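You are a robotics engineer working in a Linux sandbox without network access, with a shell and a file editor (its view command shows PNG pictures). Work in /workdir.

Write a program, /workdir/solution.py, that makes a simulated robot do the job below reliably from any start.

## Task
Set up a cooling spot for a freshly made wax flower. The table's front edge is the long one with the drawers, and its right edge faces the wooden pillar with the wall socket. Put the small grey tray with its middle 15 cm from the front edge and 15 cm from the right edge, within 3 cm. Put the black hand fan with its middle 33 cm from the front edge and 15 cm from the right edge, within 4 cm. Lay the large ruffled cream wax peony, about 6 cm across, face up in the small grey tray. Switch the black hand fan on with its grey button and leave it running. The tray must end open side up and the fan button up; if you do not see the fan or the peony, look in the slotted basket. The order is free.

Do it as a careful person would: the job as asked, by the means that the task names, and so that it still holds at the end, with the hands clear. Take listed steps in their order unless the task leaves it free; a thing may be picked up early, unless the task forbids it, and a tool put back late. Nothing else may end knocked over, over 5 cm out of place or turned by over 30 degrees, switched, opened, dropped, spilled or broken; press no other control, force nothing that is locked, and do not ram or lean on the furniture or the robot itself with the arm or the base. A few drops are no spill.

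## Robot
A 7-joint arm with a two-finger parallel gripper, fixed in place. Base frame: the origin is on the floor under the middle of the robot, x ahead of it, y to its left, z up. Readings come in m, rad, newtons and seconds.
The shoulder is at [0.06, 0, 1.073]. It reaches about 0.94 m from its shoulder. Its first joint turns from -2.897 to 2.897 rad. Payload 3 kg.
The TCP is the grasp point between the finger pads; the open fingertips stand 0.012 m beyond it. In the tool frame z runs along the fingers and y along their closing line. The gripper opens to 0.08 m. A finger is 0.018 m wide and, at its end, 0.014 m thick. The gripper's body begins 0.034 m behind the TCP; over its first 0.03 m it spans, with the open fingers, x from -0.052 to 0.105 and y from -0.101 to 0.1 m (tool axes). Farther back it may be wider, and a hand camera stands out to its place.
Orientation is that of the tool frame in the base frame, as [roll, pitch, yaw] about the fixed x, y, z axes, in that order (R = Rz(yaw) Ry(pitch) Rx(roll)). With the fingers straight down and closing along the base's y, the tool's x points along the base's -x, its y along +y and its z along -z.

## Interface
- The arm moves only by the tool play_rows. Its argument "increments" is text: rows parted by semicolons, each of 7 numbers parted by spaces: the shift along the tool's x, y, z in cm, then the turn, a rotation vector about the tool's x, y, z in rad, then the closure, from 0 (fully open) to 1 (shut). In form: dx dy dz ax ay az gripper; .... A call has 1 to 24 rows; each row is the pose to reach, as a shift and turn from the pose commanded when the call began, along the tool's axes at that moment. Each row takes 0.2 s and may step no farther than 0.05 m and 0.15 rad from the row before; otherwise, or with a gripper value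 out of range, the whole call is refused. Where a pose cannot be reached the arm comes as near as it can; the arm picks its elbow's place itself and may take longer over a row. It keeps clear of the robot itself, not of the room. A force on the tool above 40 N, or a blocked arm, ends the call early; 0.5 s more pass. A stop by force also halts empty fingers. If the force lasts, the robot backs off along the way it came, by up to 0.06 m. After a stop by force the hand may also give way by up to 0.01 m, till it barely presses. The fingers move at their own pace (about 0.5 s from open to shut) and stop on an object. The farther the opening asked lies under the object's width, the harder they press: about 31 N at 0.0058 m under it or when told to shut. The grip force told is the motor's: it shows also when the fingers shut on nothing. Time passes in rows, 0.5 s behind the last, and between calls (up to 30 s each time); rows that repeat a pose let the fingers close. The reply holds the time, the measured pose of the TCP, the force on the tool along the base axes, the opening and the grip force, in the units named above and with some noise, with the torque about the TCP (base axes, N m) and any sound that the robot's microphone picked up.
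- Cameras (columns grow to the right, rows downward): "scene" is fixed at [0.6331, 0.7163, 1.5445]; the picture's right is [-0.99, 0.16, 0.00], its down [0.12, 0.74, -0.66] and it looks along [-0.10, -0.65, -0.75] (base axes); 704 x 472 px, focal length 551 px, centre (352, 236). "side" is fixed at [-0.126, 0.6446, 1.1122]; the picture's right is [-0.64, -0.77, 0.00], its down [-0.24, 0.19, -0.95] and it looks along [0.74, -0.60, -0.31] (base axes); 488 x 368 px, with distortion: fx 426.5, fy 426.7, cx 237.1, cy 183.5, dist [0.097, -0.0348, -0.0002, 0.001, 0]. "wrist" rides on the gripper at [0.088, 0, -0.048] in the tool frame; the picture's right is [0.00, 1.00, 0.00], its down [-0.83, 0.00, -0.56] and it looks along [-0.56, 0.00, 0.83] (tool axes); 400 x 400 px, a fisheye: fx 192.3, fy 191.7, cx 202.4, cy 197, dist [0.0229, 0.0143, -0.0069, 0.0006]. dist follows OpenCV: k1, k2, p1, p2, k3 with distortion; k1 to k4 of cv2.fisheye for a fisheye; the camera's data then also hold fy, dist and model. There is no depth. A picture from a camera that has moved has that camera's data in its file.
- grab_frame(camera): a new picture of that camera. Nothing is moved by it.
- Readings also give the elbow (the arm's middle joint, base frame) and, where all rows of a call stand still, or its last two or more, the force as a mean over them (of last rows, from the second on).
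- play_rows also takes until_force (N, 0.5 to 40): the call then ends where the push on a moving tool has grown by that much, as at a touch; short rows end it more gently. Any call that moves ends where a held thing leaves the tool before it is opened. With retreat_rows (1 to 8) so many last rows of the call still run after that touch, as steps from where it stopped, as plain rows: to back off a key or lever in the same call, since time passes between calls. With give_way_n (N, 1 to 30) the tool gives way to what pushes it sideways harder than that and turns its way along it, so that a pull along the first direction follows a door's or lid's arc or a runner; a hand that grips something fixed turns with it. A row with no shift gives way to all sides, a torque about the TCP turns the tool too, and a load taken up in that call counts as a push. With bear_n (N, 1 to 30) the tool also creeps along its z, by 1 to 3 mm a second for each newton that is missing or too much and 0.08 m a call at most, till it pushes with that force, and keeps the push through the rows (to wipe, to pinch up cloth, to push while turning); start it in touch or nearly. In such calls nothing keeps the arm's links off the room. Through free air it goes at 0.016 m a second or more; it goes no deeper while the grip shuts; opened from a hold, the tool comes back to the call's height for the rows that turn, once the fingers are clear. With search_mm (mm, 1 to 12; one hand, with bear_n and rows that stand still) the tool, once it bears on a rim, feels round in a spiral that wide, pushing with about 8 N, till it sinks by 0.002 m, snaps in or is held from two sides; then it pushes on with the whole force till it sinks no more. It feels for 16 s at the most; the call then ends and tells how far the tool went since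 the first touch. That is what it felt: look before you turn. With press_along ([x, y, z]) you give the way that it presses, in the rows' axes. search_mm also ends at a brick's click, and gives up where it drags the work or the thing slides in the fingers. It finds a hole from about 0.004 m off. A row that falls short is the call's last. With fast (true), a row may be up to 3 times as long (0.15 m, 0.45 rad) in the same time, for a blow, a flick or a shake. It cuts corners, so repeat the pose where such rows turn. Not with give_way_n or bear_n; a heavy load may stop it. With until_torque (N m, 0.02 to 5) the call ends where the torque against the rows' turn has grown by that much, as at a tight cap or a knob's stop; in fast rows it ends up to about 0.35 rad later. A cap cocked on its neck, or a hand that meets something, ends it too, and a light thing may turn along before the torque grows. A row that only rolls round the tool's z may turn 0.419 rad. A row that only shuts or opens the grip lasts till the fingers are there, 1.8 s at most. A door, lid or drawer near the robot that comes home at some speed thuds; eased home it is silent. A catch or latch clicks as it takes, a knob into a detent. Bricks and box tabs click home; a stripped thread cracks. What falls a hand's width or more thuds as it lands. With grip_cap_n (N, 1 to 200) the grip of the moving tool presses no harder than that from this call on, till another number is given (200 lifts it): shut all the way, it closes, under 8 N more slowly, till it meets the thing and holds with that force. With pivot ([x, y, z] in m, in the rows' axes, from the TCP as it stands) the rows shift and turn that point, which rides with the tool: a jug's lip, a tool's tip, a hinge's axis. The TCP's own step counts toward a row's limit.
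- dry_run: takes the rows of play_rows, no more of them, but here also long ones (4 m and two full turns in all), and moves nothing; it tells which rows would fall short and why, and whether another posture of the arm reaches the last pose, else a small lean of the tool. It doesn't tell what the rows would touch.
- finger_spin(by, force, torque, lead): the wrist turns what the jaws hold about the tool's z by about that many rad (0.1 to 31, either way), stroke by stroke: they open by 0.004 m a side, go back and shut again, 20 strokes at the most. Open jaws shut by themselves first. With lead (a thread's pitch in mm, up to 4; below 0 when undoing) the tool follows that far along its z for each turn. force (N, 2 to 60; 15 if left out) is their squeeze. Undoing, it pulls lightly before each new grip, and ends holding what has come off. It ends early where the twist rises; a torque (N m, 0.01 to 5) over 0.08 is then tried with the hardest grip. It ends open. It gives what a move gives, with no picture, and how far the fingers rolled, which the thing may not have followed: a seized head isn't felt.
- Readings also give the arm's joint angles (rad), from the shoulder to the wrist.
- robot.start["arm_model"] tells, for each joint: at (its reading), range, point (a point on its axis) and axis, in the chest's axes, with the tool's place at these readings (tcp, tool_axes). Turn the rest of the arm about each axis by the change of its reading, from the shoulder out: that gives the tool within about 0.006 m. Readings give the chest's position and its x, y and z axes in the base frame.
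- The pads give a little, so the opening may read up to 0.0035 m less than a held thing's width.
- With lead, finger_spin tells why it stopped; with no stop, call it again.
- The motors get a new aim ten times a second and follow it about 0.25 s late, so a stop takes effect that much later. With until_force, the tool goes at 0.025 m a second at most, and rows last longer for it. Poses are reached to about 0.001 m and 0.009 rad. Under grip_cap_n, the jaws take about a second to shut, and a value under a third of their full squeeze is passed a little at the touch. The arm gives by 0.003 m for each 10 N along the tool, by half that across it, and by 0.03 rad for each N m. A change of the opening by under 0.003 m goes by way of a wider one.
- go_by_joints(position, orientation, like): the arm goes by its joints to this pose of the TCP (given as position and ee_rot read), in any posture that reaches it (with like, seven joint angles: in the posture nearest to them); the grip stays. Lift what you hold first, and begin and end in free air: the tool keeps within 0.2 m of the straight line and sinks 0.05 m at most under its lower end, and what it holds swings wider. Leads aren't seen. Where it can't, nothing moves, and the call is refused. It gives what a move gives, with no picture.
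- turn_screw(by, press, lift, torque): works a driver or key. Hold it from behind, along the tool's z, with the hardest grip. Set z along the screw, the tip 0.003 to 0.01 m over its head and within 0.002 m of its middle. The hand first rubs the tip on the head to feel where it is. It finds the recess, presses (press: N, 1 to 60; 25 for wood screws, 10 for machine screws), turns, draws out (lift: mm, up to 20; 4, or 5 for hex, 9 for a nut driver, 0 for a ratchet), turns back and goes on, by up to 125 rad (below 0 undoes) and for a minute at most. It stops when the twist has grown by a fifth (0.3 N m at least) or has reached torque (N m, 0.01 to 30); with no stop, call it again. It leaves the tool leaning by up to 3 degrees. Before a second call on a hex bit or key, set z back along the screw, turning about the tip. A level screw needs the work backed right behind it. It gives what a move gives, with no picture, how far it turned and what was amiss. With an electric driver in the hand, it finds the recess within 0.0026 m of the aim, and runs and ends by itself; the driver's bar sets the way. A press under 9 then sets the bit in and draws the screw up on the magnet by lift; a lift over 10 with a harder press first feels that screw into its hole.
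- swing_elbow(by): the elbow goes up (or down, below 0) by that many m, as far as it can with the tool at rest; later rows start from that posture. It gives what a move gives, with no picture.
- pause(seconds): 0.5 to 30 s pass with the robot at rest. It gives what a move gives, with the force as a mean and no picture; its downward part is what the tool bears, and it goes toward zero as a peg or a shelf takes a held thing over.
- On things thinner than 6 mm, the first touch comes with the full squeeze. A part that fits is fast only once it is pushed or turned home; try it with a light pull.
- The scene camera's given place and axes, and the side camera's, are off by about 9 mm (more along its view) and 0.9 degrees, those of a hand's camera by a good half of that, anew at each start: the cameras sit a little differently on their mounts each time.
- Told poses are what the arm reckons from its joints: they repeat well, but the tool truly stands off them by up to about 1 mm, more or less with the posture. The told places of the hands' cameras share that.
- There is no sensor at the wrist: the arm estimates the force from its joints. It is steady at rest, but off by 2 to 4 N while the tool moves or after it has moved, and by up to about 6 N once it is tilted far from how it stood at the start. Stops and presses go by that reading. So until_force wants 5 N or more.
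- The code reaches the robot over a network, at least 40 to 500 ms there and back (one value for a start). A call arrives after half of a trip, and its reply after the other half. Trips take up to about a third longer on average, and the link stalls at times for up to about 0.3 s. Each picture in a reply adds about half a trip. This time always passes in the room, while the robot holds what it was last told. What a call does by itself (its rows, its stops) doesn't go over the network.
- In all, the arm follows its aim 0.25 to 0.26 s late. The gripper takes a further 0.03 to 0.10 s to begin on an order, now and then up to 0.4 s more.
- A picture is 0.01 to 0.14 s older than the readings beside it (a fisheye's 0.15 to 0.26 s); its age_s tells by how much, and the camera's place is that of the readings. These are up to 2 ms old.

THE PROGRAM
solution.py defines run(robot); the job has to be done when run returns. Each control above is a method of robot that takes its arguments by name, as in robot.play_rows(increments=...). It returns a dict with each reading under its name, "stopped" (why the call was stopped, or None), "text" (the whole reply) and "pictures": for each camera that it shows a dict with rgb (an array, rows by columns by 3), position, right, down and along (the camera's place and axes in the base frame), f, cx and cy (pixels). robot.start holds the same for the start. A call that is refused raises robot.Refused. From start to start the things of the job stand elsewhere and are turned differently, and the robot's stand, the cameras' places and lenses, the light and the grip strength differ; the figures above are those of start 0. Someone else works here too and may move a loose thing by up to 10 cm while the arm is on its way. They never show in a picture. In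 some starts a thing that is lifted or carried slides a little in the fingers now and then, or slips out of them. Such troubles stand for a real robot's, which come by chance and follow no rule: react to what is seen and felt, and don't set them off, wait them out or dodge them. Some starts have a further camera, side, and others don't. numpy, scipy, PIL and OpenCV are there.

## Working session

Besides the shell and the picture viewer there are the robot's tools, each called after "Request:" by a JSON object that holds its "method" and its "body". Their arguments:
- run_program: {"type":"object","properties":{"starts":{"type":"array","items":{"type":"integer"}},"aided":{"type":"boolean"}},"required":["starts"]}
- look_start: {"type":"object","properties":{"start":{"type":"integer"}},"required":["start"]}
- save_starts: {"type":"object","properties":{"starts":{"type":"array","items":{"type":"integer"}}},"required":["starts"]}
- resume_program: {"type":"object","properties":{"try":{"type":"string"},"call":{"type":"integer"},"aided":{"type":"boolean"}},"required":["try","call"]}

Start 0 reads:
time_s: 0.0
position: [0.3763, -0.1033, 1.0651]
ee_rot: [3.141, 0.0, -3.141]
force: [0.0, 0.0, 0.0]
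torque: [0.0, 0.0, 0.0]
finger_gap: 0.08
grasp_force: 0.0
joint angles: [-0.262, -0.684, -0.051, 2.717, -0.037, 1.108, -0.284]
elbow: [-0.0729, 0.0309, 1.3699]
chest position: [0.0001, -0.0, 1.073]
chest axes: [[1.0, -0.0002, 0.0], [0.0002, 1.0, 0.0], [0.0, 0.0, 1.0]]
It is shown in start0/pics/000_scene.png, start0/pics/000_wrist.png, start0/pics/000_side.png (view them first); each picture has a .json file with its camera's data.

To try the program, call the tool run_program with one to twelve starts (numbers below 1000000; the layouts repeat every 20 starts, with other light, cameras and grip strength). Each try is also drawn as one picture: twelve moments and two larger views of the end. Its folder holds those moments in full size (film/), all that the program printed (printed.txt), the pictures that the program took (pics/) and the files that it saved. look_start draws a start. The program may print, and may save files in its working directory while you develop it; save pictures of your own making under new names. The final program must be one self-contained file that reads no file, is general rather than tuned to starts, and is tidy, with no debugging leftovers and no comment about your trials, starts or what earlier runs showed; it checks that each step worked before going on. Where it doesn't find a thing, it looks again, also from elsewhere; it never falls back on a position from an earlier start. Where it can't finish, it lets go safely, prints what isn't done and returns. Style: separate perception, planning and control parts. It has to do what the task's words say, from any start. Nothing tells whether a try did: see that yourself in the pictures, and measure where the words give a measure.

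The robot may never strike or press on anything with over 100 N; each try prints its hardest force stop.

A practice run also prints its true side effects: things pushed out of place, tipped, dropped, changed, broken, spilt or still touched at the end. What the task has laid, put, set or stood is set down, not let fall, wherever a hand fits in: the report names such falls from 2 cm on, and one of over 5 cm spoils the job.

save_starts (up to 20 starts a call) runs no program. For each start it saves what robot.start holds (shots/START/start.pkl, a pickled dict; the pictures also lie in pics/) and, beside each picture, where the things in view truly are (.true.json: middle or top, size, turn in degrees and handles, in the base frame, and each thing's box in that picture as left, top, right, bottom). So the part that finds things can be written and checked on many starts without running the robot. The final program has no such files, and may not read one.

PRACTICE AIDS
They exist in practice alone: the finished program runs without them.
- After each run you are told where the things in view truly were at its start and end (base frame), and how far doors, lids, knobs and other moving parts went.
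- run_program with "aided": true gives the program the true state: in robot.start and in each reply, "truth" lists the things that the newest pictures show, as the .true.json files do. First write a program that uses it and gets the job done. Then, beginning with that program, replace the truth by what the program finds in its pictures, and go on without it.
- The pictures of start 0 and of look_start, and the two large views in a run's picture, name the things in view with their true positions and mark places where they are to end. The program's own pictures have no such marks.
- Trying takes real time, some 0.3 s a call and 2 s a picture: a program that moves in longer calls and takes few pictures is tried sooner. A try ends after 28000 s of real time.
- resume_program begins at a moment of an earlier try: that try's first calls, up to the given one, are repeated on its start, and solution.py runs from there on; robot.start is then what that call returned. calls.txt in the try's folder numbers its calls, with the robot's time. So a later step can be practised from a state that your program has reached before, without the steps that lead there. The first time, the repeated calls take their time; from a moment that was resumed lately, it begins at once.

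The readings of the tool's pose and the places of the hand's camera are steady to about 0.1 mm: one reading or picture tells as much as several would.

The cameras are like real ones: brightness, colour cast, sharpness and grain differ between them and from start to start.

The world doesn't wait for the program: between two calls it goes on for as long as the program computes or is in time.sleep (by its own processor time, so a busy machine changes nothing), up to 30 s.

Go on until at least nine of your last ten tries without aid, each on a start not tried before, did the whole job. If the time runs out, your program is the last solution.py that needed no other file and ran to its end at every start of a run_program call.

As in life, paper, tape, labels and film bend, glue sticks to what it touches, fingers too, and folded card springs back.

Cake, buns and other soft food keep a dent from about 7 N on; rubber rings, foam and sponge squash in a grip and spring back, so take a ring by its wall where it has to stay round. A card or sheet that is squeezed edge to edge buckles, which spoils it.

```bash
cd /workdir; ls -laR . | head -50; cat start0/pics/*.json
```

```text
.:
total 16
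drwxr-xr-x  4 agent agent 4096 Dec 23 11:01 .
drwxr-xr-x 22 root  root  4096 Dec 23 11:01 ..
drwxr-xr-x  2 agent agent 4096 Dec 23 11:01 pics
drwxr-xr-x  3 agent agent 4096 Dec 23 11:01 start0

./pics:
total 8
drwxr-xr-x 2 agent agent 4096 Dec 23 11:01 .
drwxr-xr-x 4 agent agent 4096 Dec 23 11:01 ..

./start0:
total 12
drwxr-xr-x 3 agent agent 4096 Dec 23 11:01 .
drwxr-xr-x 4 agent agent 4096 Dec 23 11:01 ..
drwxr-xr-x 2 agent agent 4096 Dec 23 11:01 pics

./start0/pics:
total 948
drwxr-xr-x 2 agent agent   4096 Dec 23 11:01 .
drwxr-xr-x 3 agent agent   4096 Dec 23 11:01 ..
-rw-r--r-- 1 agent agent    197 Jan  1  1970 000_scene.json
-rw-r--r-- 1 agent agent 541318 Jan  1  1970 000_scene.png
-rw-r--r-- 1 agent agent    276 Jan  1  1970 000_side.json
-rw-r--r-- 1 agent agent 208008 Jan  1  1970 000_side.png
-rw-r--r-- 1 agent agent    272 Jan  1  1970 000_wrist.json
-rw-r--r-- 1 agent agent 193816 Jan  1  1970 000_wrist.png
{"position": [0.6331, 0.7163, 1.5445], "right": [-0.9874, 0.1584, 0.0], "down": [0.1186, 0.7394, -0.6627], "along": [-0.105, -0.6543, -0.7489], "f": 551.1, "cx": 352.0, "cy": 236.0, "age_s": 0.049}{"position": [-0.126, 0.6446, 1.1122], "right": [-0.6351, -0.7724, 0.0], "down": [-0.2357, 0.1938, -0.9523], "along": [0.7356, -0.6048, -0.3052], "f": 426.5, "cx": 237.1, "cy": 183.5, "fy": 426.7, "dist": [0.097, -0.0348, -0.0002, 0.001, 0], "model": "radial", "age_s": 0.061}{"position": [0.2872, -0.1035, 1.1128], "right": [0.001, 1.0, -0.0003], "down": [0.8272, -0.0006, 0.5618], "along": [0.5618, -0.0008, -0.8272], "f": 192.3, "cx": 202.4, "cy": 197.0, "fy": 191.7, "dist": [0.0229, 0.0143, -0.0069, 0.0006], "model": "fisheye", "age_s": 0.22}
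```

View /workdir/start0/pics/000_scene.png

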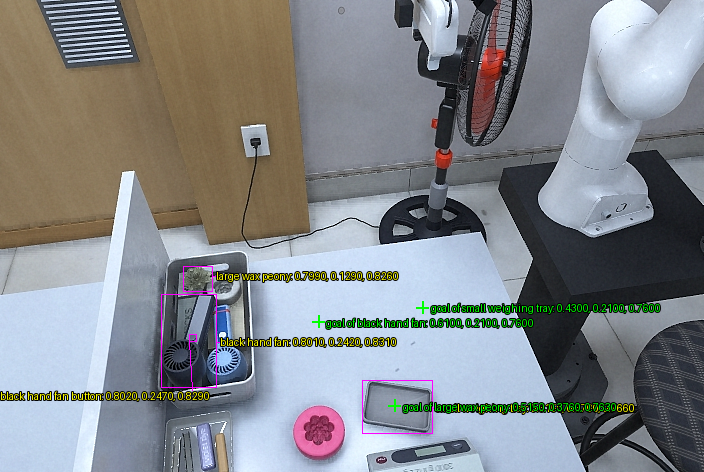

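View /workdir/start0/pics/000_wrist.png

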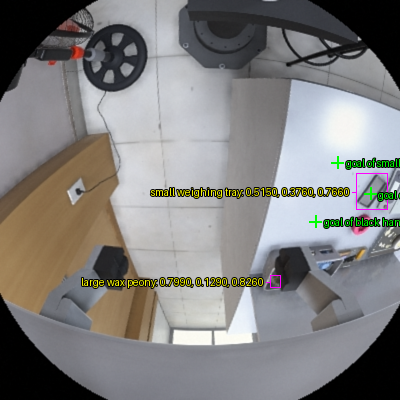

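View /workdir/start0/pics/000_side.png

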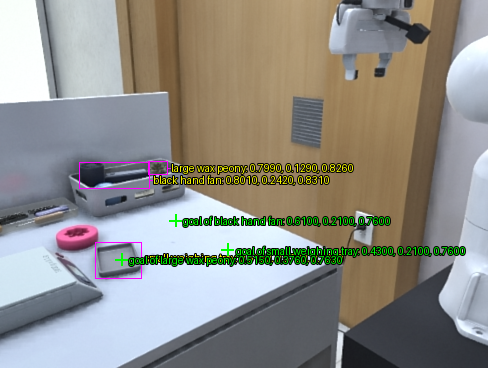

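Request:
{"method": "save_starts", "body": {"starts": [0,1,2,3,4,5,6,7,8,9,10,11,12,13,14,15,16,17,18,19]}}

```text
shots/0: start.pkl, pics/000_scene.true.json, pics/000_wrist.true.json, pics/000_side.true.json
shots/1: start.pkl, pics/000_scene.true.json, pics/000_wrist.true.json, pics/000_side.true.json
shots/2: start.pkl, pics/000_scene.true.json, pics/000_wrist.true.json, pics/000_side.true.json
shots/3: start.pkl, pics/000_scene.true.json, pics/000_wrist.true.json, pics/000_side.true.json
shots/4: start.pkl, pics/000_scene.true.json, pics/000_wrist.true.json, pics/000_side.true.json
shots/5: start.pkl, pics/000_scene.true.json, pics/000_wrist.true.json, pics/000_side.true.json
shots/6: start.pkl, pics/000_scene.true.json, pics/000_wrist.true.json, pics/000_side.true.json
shots/7: start.pkl, pics/000_scene.true.json, pics/000_wrist.true.json, pics/000_side.true.json
shots/8: start.pkl, pics/000_scene.true.json, pics/000_wrist.true.json, pics/000_side.true.json
shots/9: start.pkl, pics/000_scene.true.json, pics/000_wrist.true.json, pics/000_side.true.json
shots/10: start.pkl, pics/000_scene.true.json, pics/000_wrist.true.json, pics/000_side.true.json
shots/11: start.pkl, pics/000_scene.true.json, pics/000_wrist.true.json, pics/000_side.true.json
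shots/12: start.pkl, pics/000_scene.true.json, pics/000_wrist.true.json, pics/000_side.true.json
shots/13: start.pkl, pics/000_scene.true.json, pics/000_wrist.true.json, pics/000_side.true.json
shots/14: start.pkl, pics/000_scene.true.json, pics/000_wrist.true.json, pics/000_side.true.json
shots/15: start.pkl, pics/000_scene.true.json, pics/000_wrist.true.json, pics/000_side.true.json
shots/16: start.pkl, pics/000_scene.true.json, pics/000_wrist.true.json, pics/000_side.true.json
shots/17: start.pkl, pics/000_scene.true.json, pics/000_wrist.true.json, pics/000_side.true.json
shots/18: start.pkl, pics/000_scene.true.json, pics/000_wrist.true.json, pics/000_side.true.json
shots/19: start.pkl, pics/000_scene.true.json, pics/000_wrist.true.json, pics/000_side.true.json
```

```bash
cd /workdir; ls -R shots | head -40; cat shots/0/pics/*.true.json; nproc; free -g; python3 -c "import cv2, scipy, numpy; print(cv2.__version__, scipy.__version__, numpy.__version__)"; pip list 2>/dev/null
```

```text
shots:
0
1
10
11
12
13
14
15
16
17
18
19
2
3
4
5
6
7
8
9

shots/0:
pics
start.pkl

shots/0/pics:
000_scene.json
000_scene.png
000_scene.true.json
000_side.json
000_side.png
000_side.true.json
000_wrist.json
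000_wrist.png
000_wrist.true.json

shots/1:
pics
start.pkl
{"time_s": 0.0, "things": [{"name": "small weighing tray", "centre": [0.515, 0.376, 0.766], "size": [0.066, 0.098, 0.012], "yaw": -109.0, "tilt": 0, "foot_top_z": [0.76, 0.771], "box": [362, 380, 432, 433]}, {"name": "white desk top", "top": [0.49, 0.25, 0.76], "size": [0.34, 0.38], "yaw": -90.0}, {"name": "black hand fan", "centre": [0.801, 0.242, 0.831], "size": [0.156, 0.055, 0.047], "yaw": -103.0, "tilt": 0, "foot_top_z": [0.808, 0.855], "box": [161, 294, 216, 387]}, {"name": "large wax peony", "centre": [0.799, 0.129, 0.826], "size": [0.049, 0.049, 0.028], "yaw": -70.0, "tilt": 0, "foot_top_z": [0.811, 0.84], "box": [183, 266, 212, 291]}, {"name": "small weighing tray", "top": [0.515, 0.376, 0.763], "size": [0.056, 0.088], "yaw": -109.0}, {"name": "black hand fan button", "centre": [0.802, 0.247, 0.829], "handles": [[0.802, 0.247, 0.83]], "moves": "slides", "axis": [0.0, 0.0, -1.0], "now": -0.0, "shut_open": [0.0, 0.002], "box": [189, 334, 196, 341]}]}{"time_s": 0.0, "things": [{"name": "small weighing tray", "centre": [0.515, 0.376, 0.766], "size": [0.066, 0.098, 0.012], "yaw": -109.0, "tilt": 0, "foot_top_z": [0.76, 0.771], "box": [95, 242, 141, 278]}, {"name": "white desk top", "top": [0.49, 0.25, 0.76], "size": [0.34, 0.38], "yaw": -90.0}, {"name": "black hand fan", "centre": [0.801, 0.242, 0.831], "size": [0.156, 0.055, 0.047], "yaw": -103.0, "tilt": 0, "foot_top_z": [0.808, 0.855], "box": [79, 162, 149, 188]}, {"name": "large wax peony", "centre": [0.799, 0.129, 0.826], "size": [0.049, 0.049, 0.028], "yaw": -70.0, "tilt": 0, "foot_top_z": [0.811, 0.84], "box": [148, 161, 167, 174]}, {"name": "small weighing tray", "top": [0.515, 0.376, 0.763], "size": [0.056, 0.088], "yaw": -109.0}, {"name": "black hand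 fan button", "centre": [0.802, 0.247, 0.829], "handles": [[0.802, 0.247, 0.83]], "moves": "slides", "axis": [0.0, 0.0, -1.0], "now": -0.0, "shut_open": [0.0, 0.002]}]}{"time_s": 0.0, "things": [{"name": "small weighing tray", "centre": [0.515, 0.376, 0.766], "size": [0.066, 0.098, 0.012], "yaw": -109.0, "tilt": 0, "foot_top_z": [0.76, 0.771], "box": [356, 173, 387, 209]}, {"name": "white desk top", "top": [0.49, 0.25, 0.76], "size": [0.34, 0.38], "yaw": -90.0}, {"name": "black hand fan", "centre": [0.801, 0.242, 0.831], "size": [0.156, 0.055, 0.047], "yaw": -103.0, "tilt": 0, "foot_top_z": [0.808, 0.855]}, {"name": "large wax peony", "centre": [0.799, 0.129, 0.826], "size": [0.049, 0.049, 0.028], "yaw": -70.0, "tilt": 0, "foot_top_z": [0.811, 0.84], "box": [270, 275, 280, 287]}, {"name": "small weighing tray", "top": [0.515, 0.376, 0.763], "size": [0.056, 0.088], "yaw": -109.0}, {"name": "black hand fan button", "centre": [0.802, 0.247, 0.829], "handles": [[0.802, 0.247, 0.83]], "moves": "slides", "axis": [0.0, 0.0, -1.0], "now": -0.0, "shut_open": [0.0, 0.002]}]}2
               total        used        free      shared  buff/cache   available
Mem:               3           0           3           0           0           3
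Swap:              0           0           0
4.12.0 1.16.1 2.3.5
```

```bash
cd /workdir; mkdir -p v; cat > mont.py <<'E'
import pickle, numpy as np, cv2
def mont(ims, cols):
    h=max(i.shape[0] for i in ims); w=max(i.shape[1] for i in ims)
    rows=(len(ims)+cols-1)//cols
    M=np.zeros((rows*h,cols*w,3),np.uint8)
    for k,i in enumerate(ims):
        if i.ndim==2: i=np.dstack([i]*3)
        M[(k//cols)*h:(k//cols)*h+i.shape[0],(k%cols)*w:(k%cols)*w+i.shape[1]]=i
    return M
if __name__=='__main__':
    S=[pickle.load(open(f'shots/{i}/start.pkl','rb')) for i in range(20)]
    for j in range(4):
        ims=[cv2.putText(S[i]['pictures']['scene']['rgb'].copy(),str(i),(5,25),0,1,(255,0,0),2) for i in range(j*6,min(20,j*6+6))]
        cv2.imwrite(f'v/scene{j}.png',mont(ims,2)[...,::-1])
    ims=[cv2.putText(S[i]['pictures']['wrist']['rgb'].copy(),str(i),(5,25),0,1,(255,0,0),2) for i in range(20)]
    cv2.imwrite(f'v/wrist.png',mont(ims,5)[...,::-1])
    for i in range(20):
        print(i,[(c,p['rgb'].shape,p['f'],p.get('model')) for c,p in S[i]['pictures'].items()], S[i]['ee_rot'], S[i]['joint angles'])
E
python3 mont.py
```

```text
0 [('scene', (472, 704, 3), 551.1, None), ('wrist', (400, 400, 3), 192.3, 'fisheye'), ('side', (368, 488, 3), 426.5, 'radial')] [3.141, 0.0, -3.141] [-0.262, -0.684, -0.051, 2.717, -0.037, 1.108, -0.284]
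1 [('scene', (472, 704, 3), 510.1, None), ('wrist', (400, 400, 3), 192.3, 'fisheye'), ('side', (368, 488, 3), 401.8, 'radial')] [3.142, 0.0, 3.141] [1.265, -0.311, 0.19, 2.41, 0.068, 1.038, 1.414]
2 [('scene', (472, 704, 3), 648.4, None), ('wrist', (400, 400, 3), 192.3, 'fisheye'), ('side', (368, 488, 3), 468.1, 'radial')] [3.142, 0.0, -3.14] [-0.002, -0.321, -0.307, 2.52, -0.12, 0.932, -0.225]
3 [('scene', (472, 704, 3), 518.2, None), ('wrist', (400, 400, 3), 192.3, 'fisheye'), ('side', (368, 488, 3), 497.6, 'radial')] [-3.142, 0.0, 3.14] [-0.007, -0.408, -0.017, 2.44, -0.009, 1.112, -0.017]
4 [('scene', (472, 704, 3), 633.9, None), ('wrist', (400, 400, 3), 192.3, 'fisheye'), ('side', (368, 488, 3), 419.5, 'radial')] [3.14, 0.0, 3.138] [0.244, -0.384, 0.028, 2.601, 0.014, 0.925, 0.265]
5 [('scene', (472, 704, 3), 495.9, None), ('wrist', (400, 400, 3), 192.3, 'fisheye'), ('side', (368, 488, 3), 497.6, 'radial')] [3.141, 0.0, 3.141] [-0.258, -0.475, -0.023, 2.662, -0.012, 0.955, -0.272]
6 [('scene', (472, 704, 3), 648.4, None), ('wrist', (400, 400, 3), 192.3, 'fisheye'), ('side', (368, 488, 3), 466.7, 'radial')] [-3.142, 0.0, 3.141] [0.833, -0.323, 0.002, 2.391, 0.0, 1.073, 0.834]
7 [('scene', (472, 704, 3), 648.4, None), ('wrist', (400, 400, 3), 192.3, 'fisheye'), ('side', (368, 488, 3), 427.3, 'radial')] [3.142, 0.0, -3.14] [0.513, -0.358, 0.005, 2.51, 0.002, 0.991, 0.515]
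8 [('scene', (472, 704, 3), 648.4, None), ('wrist', (400, 400, 3), 192.3, 'fisheye'), ('side', (368, 488, 3), 433.4, 'radial')] [3.142, 0.0, 3.141] [0.997, -0.047, 0.003, 2.175, 0.0, 1.014, 0.998]
9 [('scene', (472, 704, 3), 648.4, None), ('wrist', (400, 400, 3), 192.3, 'fisheye'), ('side', (368, 488, 3), 411.3, 'radial')] [-3.141, 0.0, 3.141] [-0.023, -0.344, -0.321, 2.494, -0.127, 0.979, -0.255]
10 [('scene', (472, 704, 3), 648.4, None), ('wrist', (400, 400, 3), 192.3, 'fisheye'), ('side', (368, 488, 3), 444.8, 'radial')] [3.141, 0.0, 3.141] [0.342, -0.548, 0.024, 2.616, 0.014, 1.073, 0.356]
11 [('scene', (472, 704, 3), 648.4, None), ('wrist', (400, 400, 3), 192.3, 'fisheye'), ('side', (368, 488, 3), 428.3, 'radial')] [3.141, 0.0, -3.142] [0.693, -0.269, 0.009, 2.499, 0.002, 0.911, 0.698]
12 [('scene', (472, 704, 3), 648.4, None), ('wrist', (400, 400, 3), 192.3, 'fisheye'), ('side', (368, 488, 3), 457.5, 'radial')] [-3.142, 0.0, 3.142] [0.183, -0.326, 0.005, 2.512, 0.002, 0.955, 0.188]
13 [('scene', (472, 704, 3), 648.4, None), ('wrist', (400, 400, 3), 192.3, 'fisheye'), ('side', (368, 488, 3), 453.5, 'radial')] [-3.14, 0.0, -3.14] [0.01, -0.264, -0.014, 2.428, -0.005, 0.977, -0.002]
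14 [('scene', (472, 704, 3), 634.2, None), ('wrist', (400, 400, 3), 192.3, 'fisheye'), ('side', (368, 488, 3), 475.4, 'radial')] [3.142, 0.0, -3.142] [0.531, -0.295, 0.019, 2.307, 0.007, 1.129, 0.548]
15 [('scene', (472, 704, 3), 621.0, None), ('wrist', (400, 400, 3), 192.3, 'fisheye'), ('side', (368, 488, 3), 497.6, 'radial')] [3.141, 0.0, -3.141] [-0.002, -0.206, -0.021, 2.19, -0.005, 1.157, -0.019]
16 [('scene', (472, 704, 3), 648.4, None), ('wrist', (400, 400, 3), 192.3, 'fisheye'), ('side', (368, 488, 3), 485.3, 'radial')] [3.141, 0.0, 3.14] [-0.061, -0.737, -0.148, 2.679, -0.106, 1.196, -0.131]
17 [('scene', (472, 704, 3), 648.4, None), ('wrist', (400, 400, 3), 192.3, 'fisheye'), ('side', (368, 488, 3), 497.6, 'radial')] [3.142, 0.0, 3.141] [-0.01, -0.281, -0.223, 2.365, -0.072, 1.052, -0.19]
18 [('scene', (472, 704, 3), 587.7, None), ('wrist', (400, 400, 3), 192.3, 'fisheye'), ('side', (368, 488, 3), 452.6, 'radial')] [3.141, 0.0, 3.14] [1.108, -0.08, 0.028, 2.204, 0.003, 1.018, 1.134]
19 [('scene', (472, 704, 3), 554.8, None), ('wrist', (400, 400, 3), 192.3, 'fisheye'), ('side', (368, 488, 3), 497.6, 'radial')] [-3.142, 0.0, -3.141] [1.009, -0.065, 0.002, 2.142, 0.0, 1.065, 1.011]
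```

View /workdir/v/scene0.png

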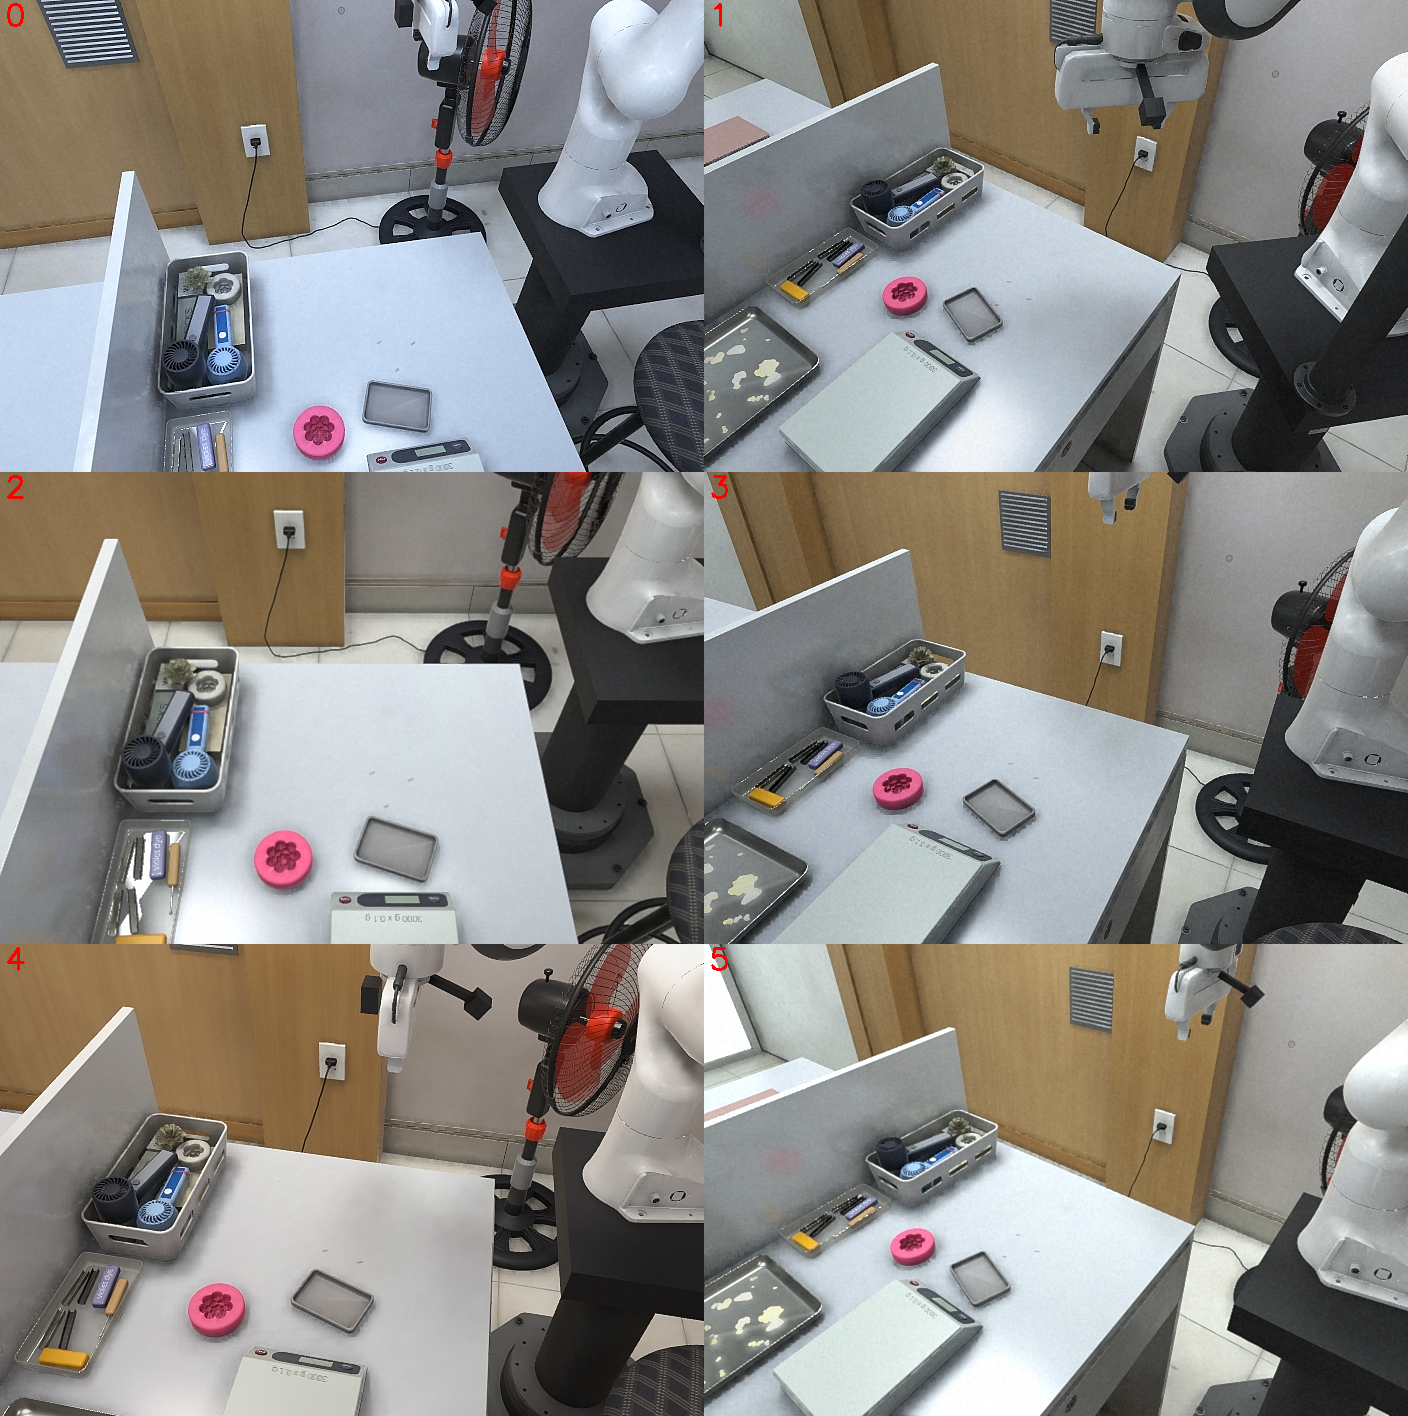

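View /workdir/v/scene1.png

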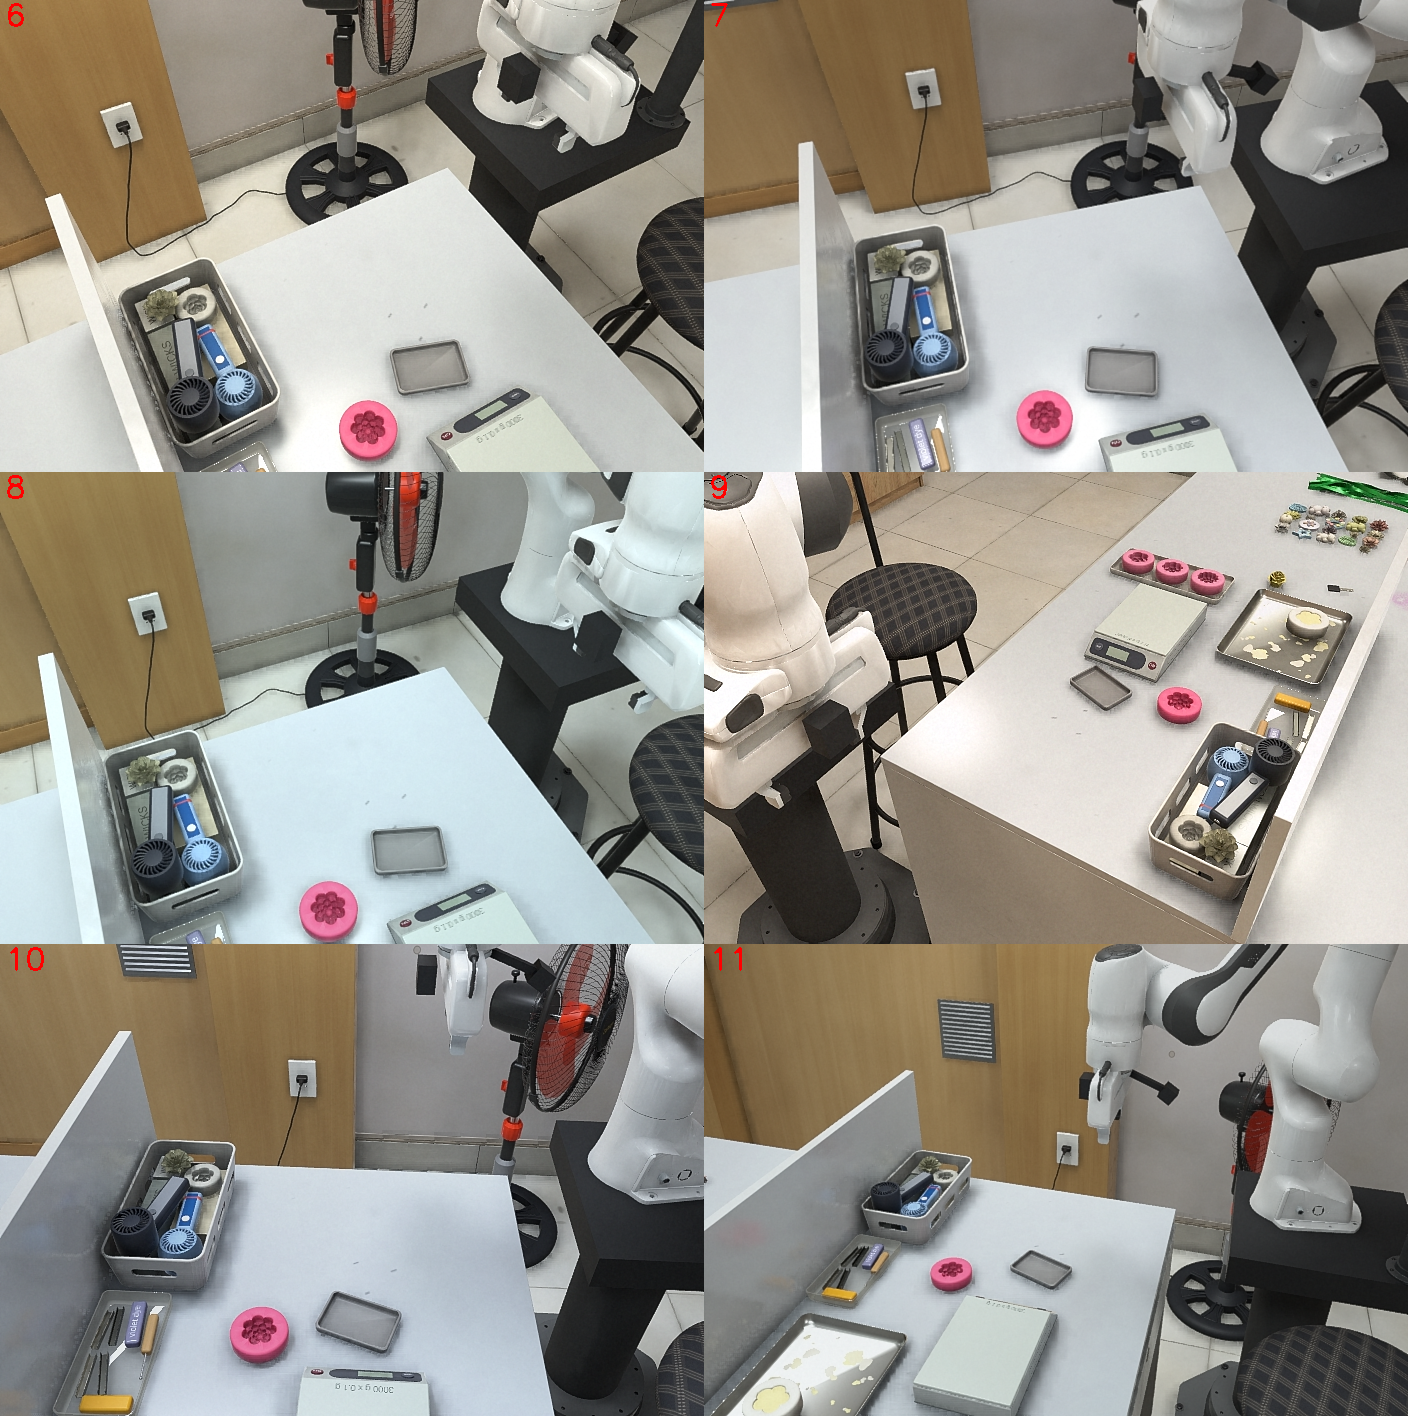

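View /workdir/v/scene2.png

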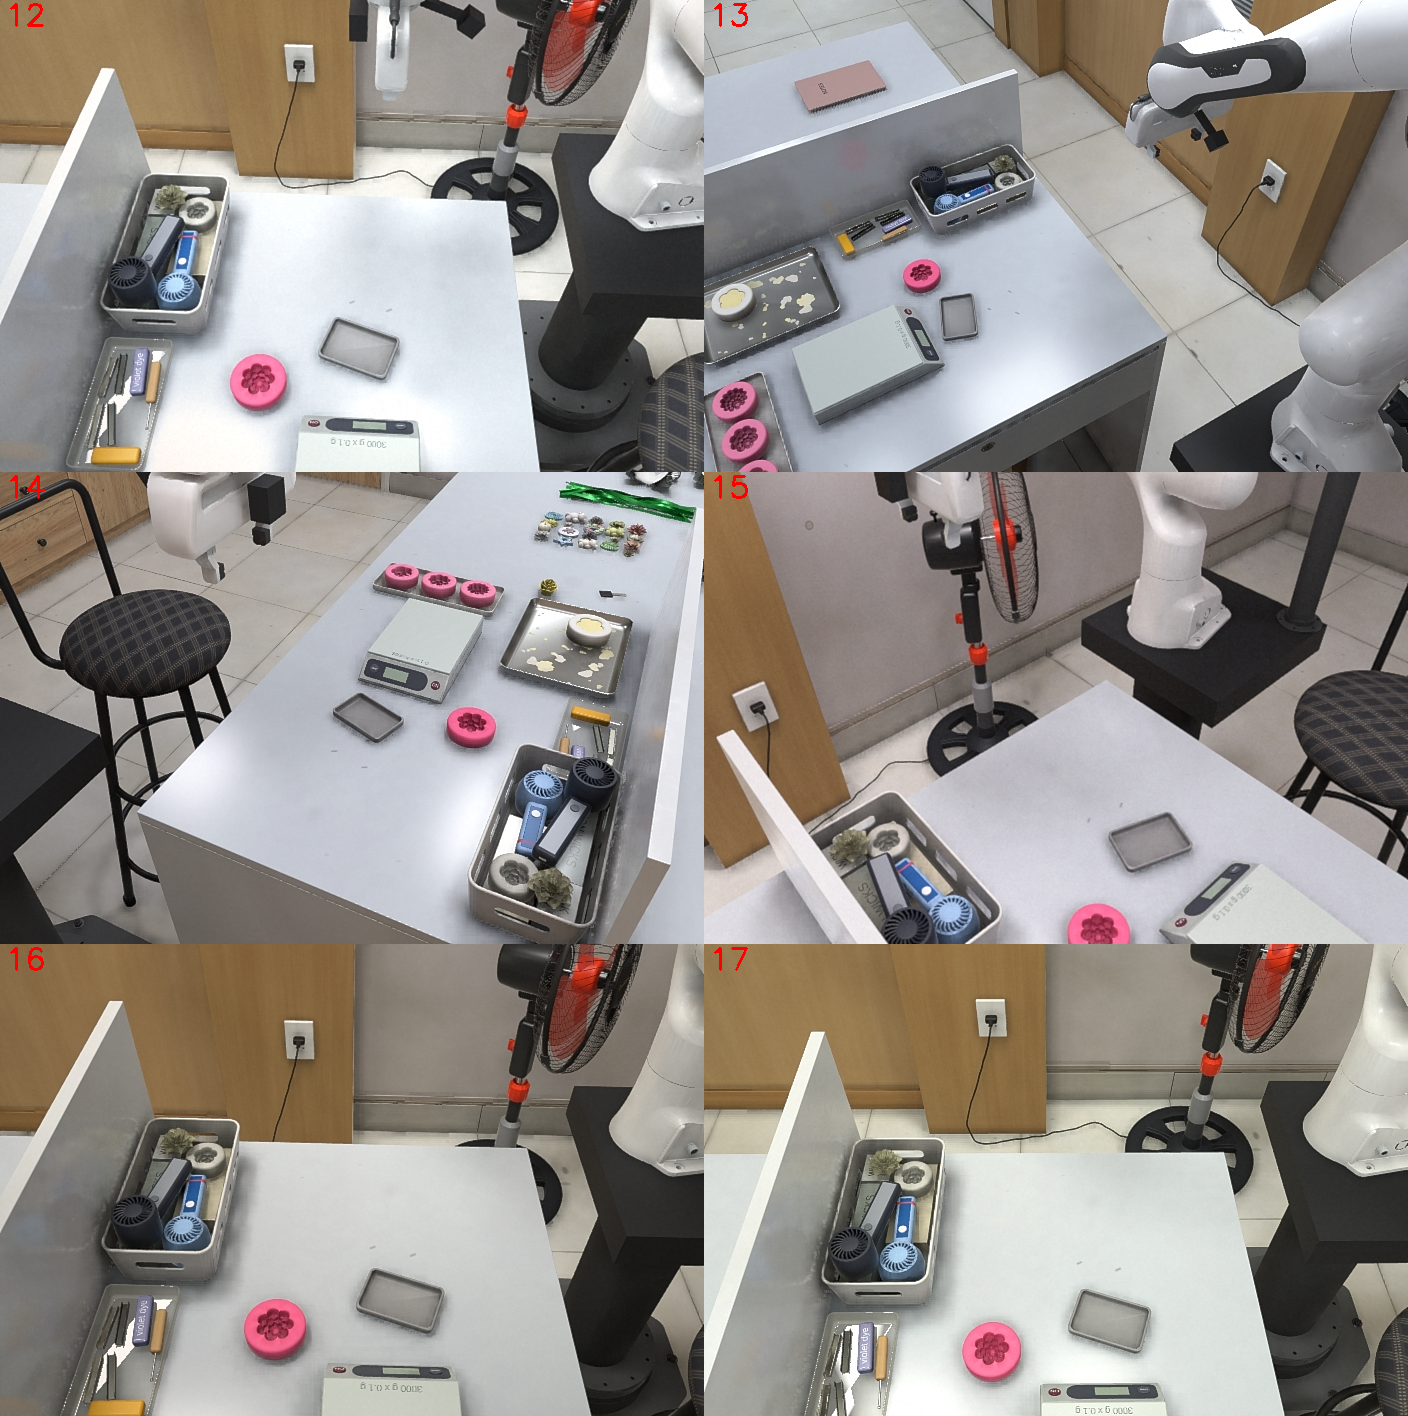

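View /workdir/v/wrist.png

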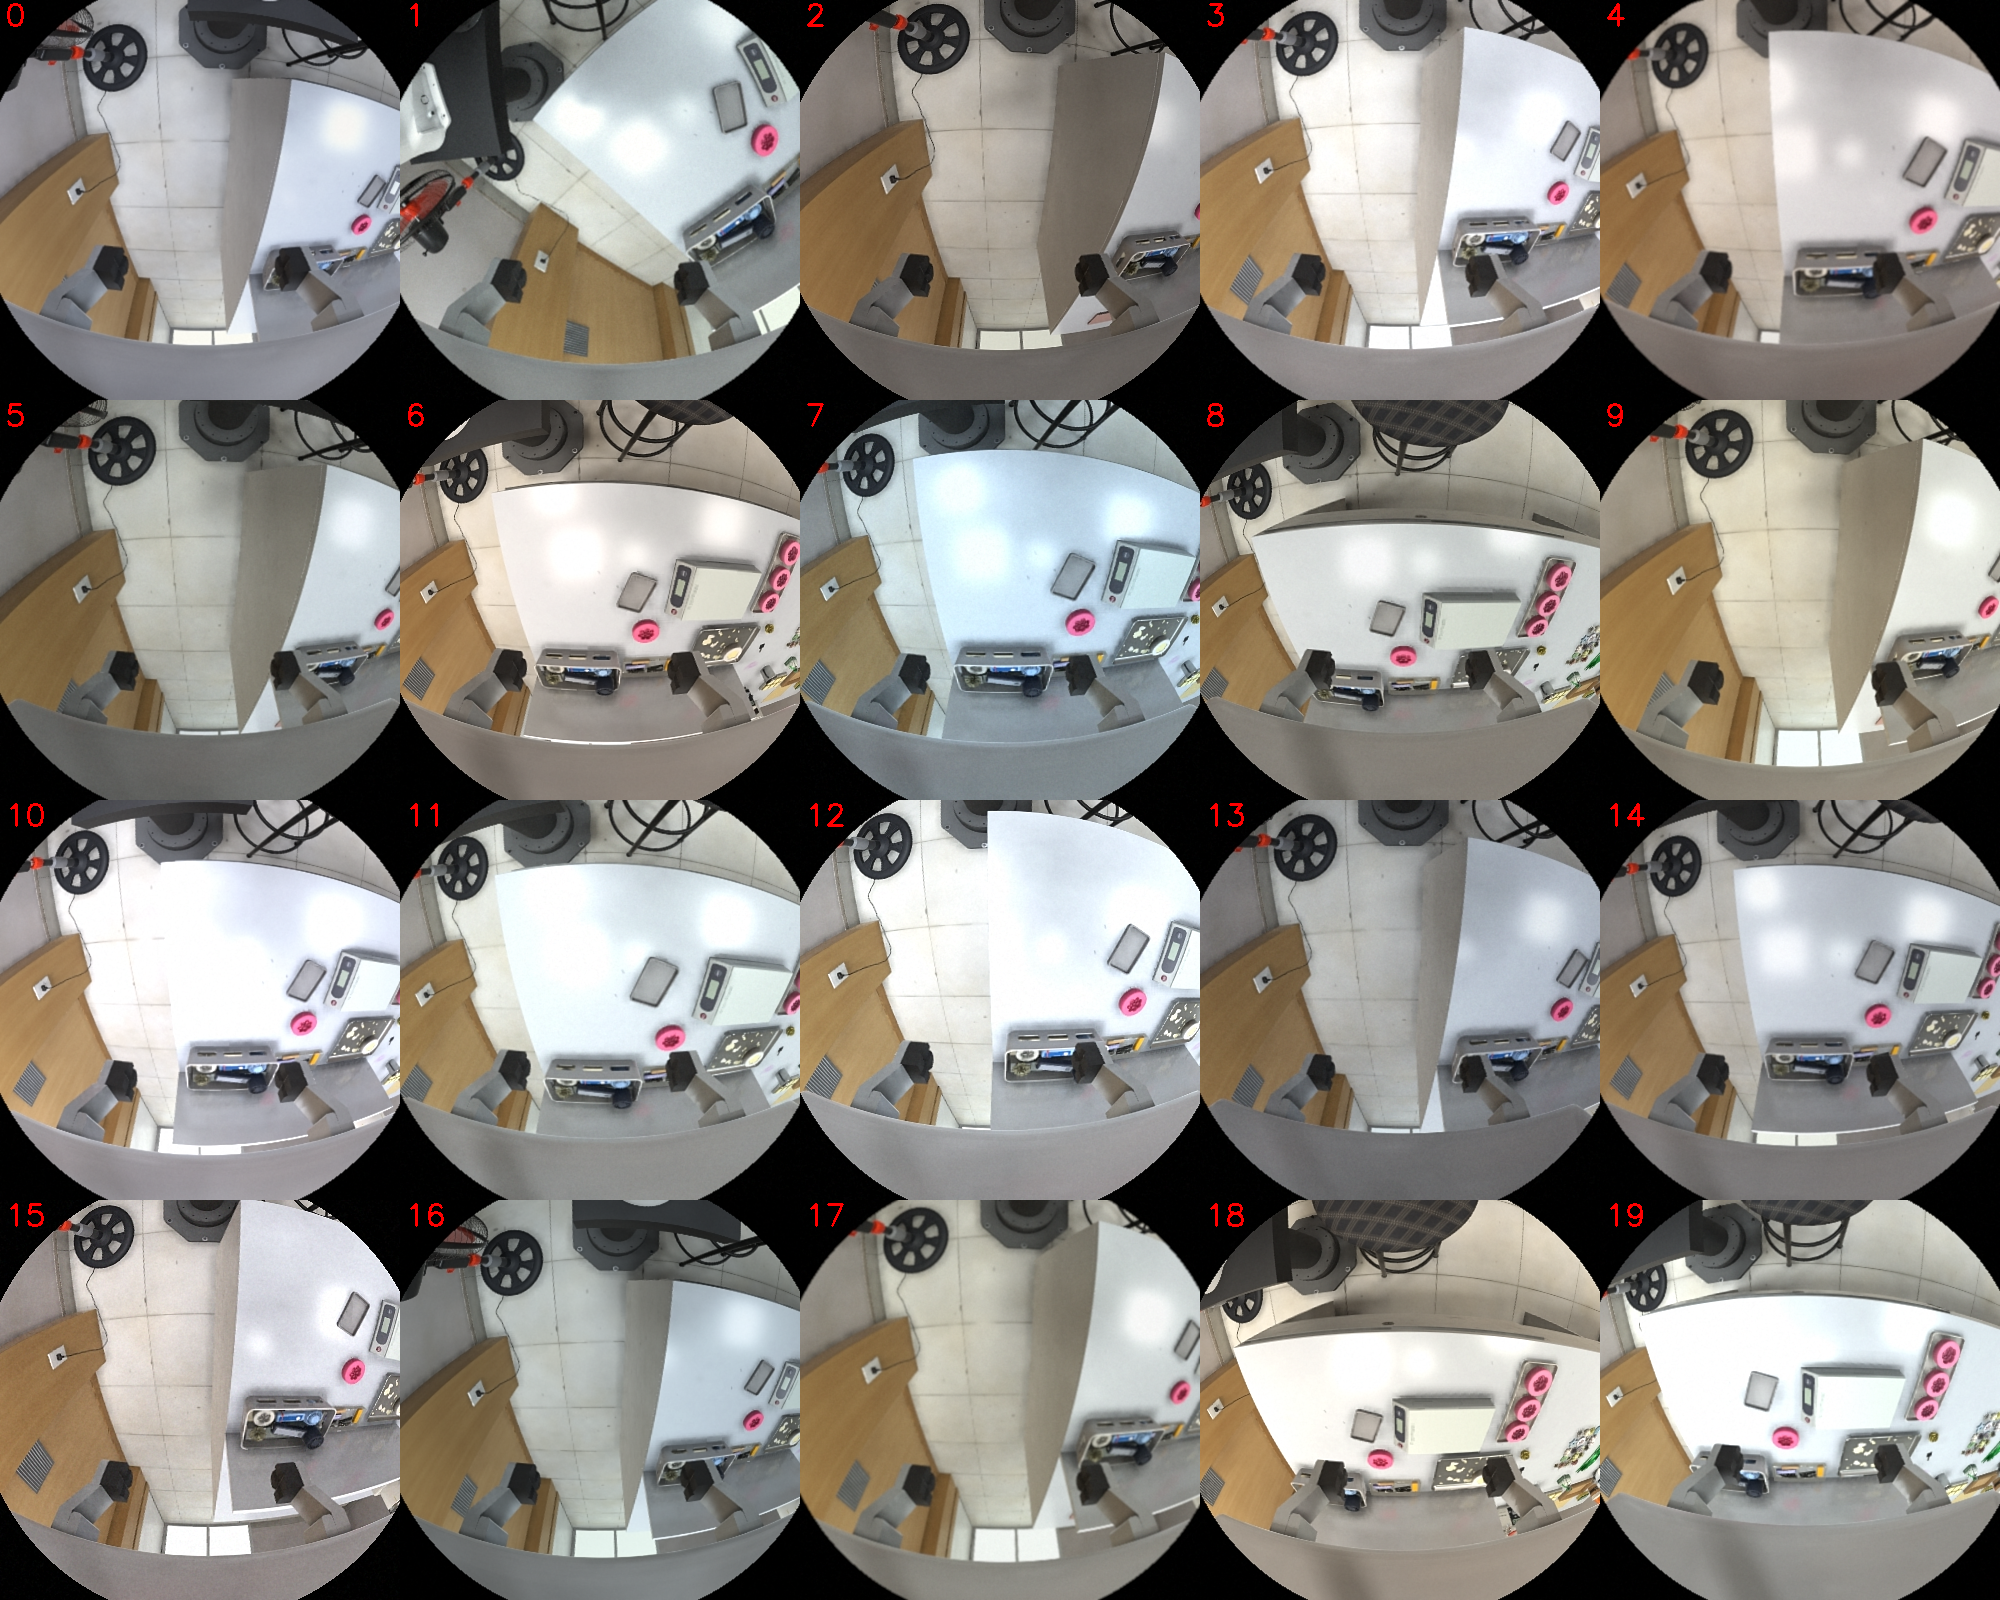

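```bash
cd /workdir; mkdir -p dev; cat > solution.py <<'E'
import numpy as np, pickle, time
from scipy.spatial.transform import Rotation as Rot
def pose(r): return np.array(r['position']), Rot.from_euler('xyz', r['ee_rot']).as_matrix()
DOWN=np.diag([-1.,1,-1])
def ori(yaw, tilt=0, tdir=0):
    y,t,d=np.radians([yaw,tilt,tdir])
    return Rot.from_rotvec(t*np.array([np.sin(d),-np.cos(d),0])).as_matrix()@Rot.from_euler('z',y).as_matrix()@DOWN
class A:
    def __init__(s,robot): s.r=robot; s.last=robot.start; s.g=0; s.log=[]
    def move(s,p,R,**kw):
        for _ in range(3):
            p0,R0=pose(s.last)
            d=R0.T@(np.array(p)-p0); w=Rot.from_matrix(R0.T@R).as_rotvec()
            n=int(max(np.linalg.norm(d)/0.04,np.linalg.norm(w)/0.13))+1
            rows=[' '.join('%.4f'%v for v in [*(d*100*k/n),*(w*k/n),s.g]) for k in range(1,min(n,24)+1)]
            s.last=s.r.play_rows(increments=';'.join(rows),**kw)
            if n<=24: break
        print(s.last['text'], list(s.last.keys()), list(s.last['pictures']))
    def snap(s,*cams):
        for c in cams:
            r=s.r.grab_frame(camera=c); s.log.append(r)
def run(robot):
    a=A(robot)
    a.move([0.5,0.25,1.05],ori(0)); a.snap('scene','side','wrist')
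    print(a.log[-1]['text'], a.log[-1].keys())
    a.move([0.62,0.22,0.95],ori(0)); a.snap('scene','side','wrist')
    a.move([0.72,0.2,0.93],ori(0,5)); a.snap('scene','side','wrist')
    a.move([0.55,0.3,1.05],ori(60)); a.snap('scene','side','wrist')
    a.move([0.55,0.3,1.05],ori(120)); a.snap('scene','side','wrist')
    a.move([0.55,0.3,1.05],ori(180)); a.snap('scene','side','wrist')
    a.move([0.55,0.25,1.05],ori(180,34)); a.snap('scene','side','wrist')
    a.move([0.70,0.21,0.95],ori(180,34)); a.snap('scene','side','wrist')
    a.move([0.72,0.21,0.90],ori(180,45)); a.snap('scene','side','wrist')
    print(robot.dry_run(increments='0 0 30 0 0 0 0'))
    pickle.dump(a.log,open('log.pkl','wb'))
E
```

```text
(no output)
```

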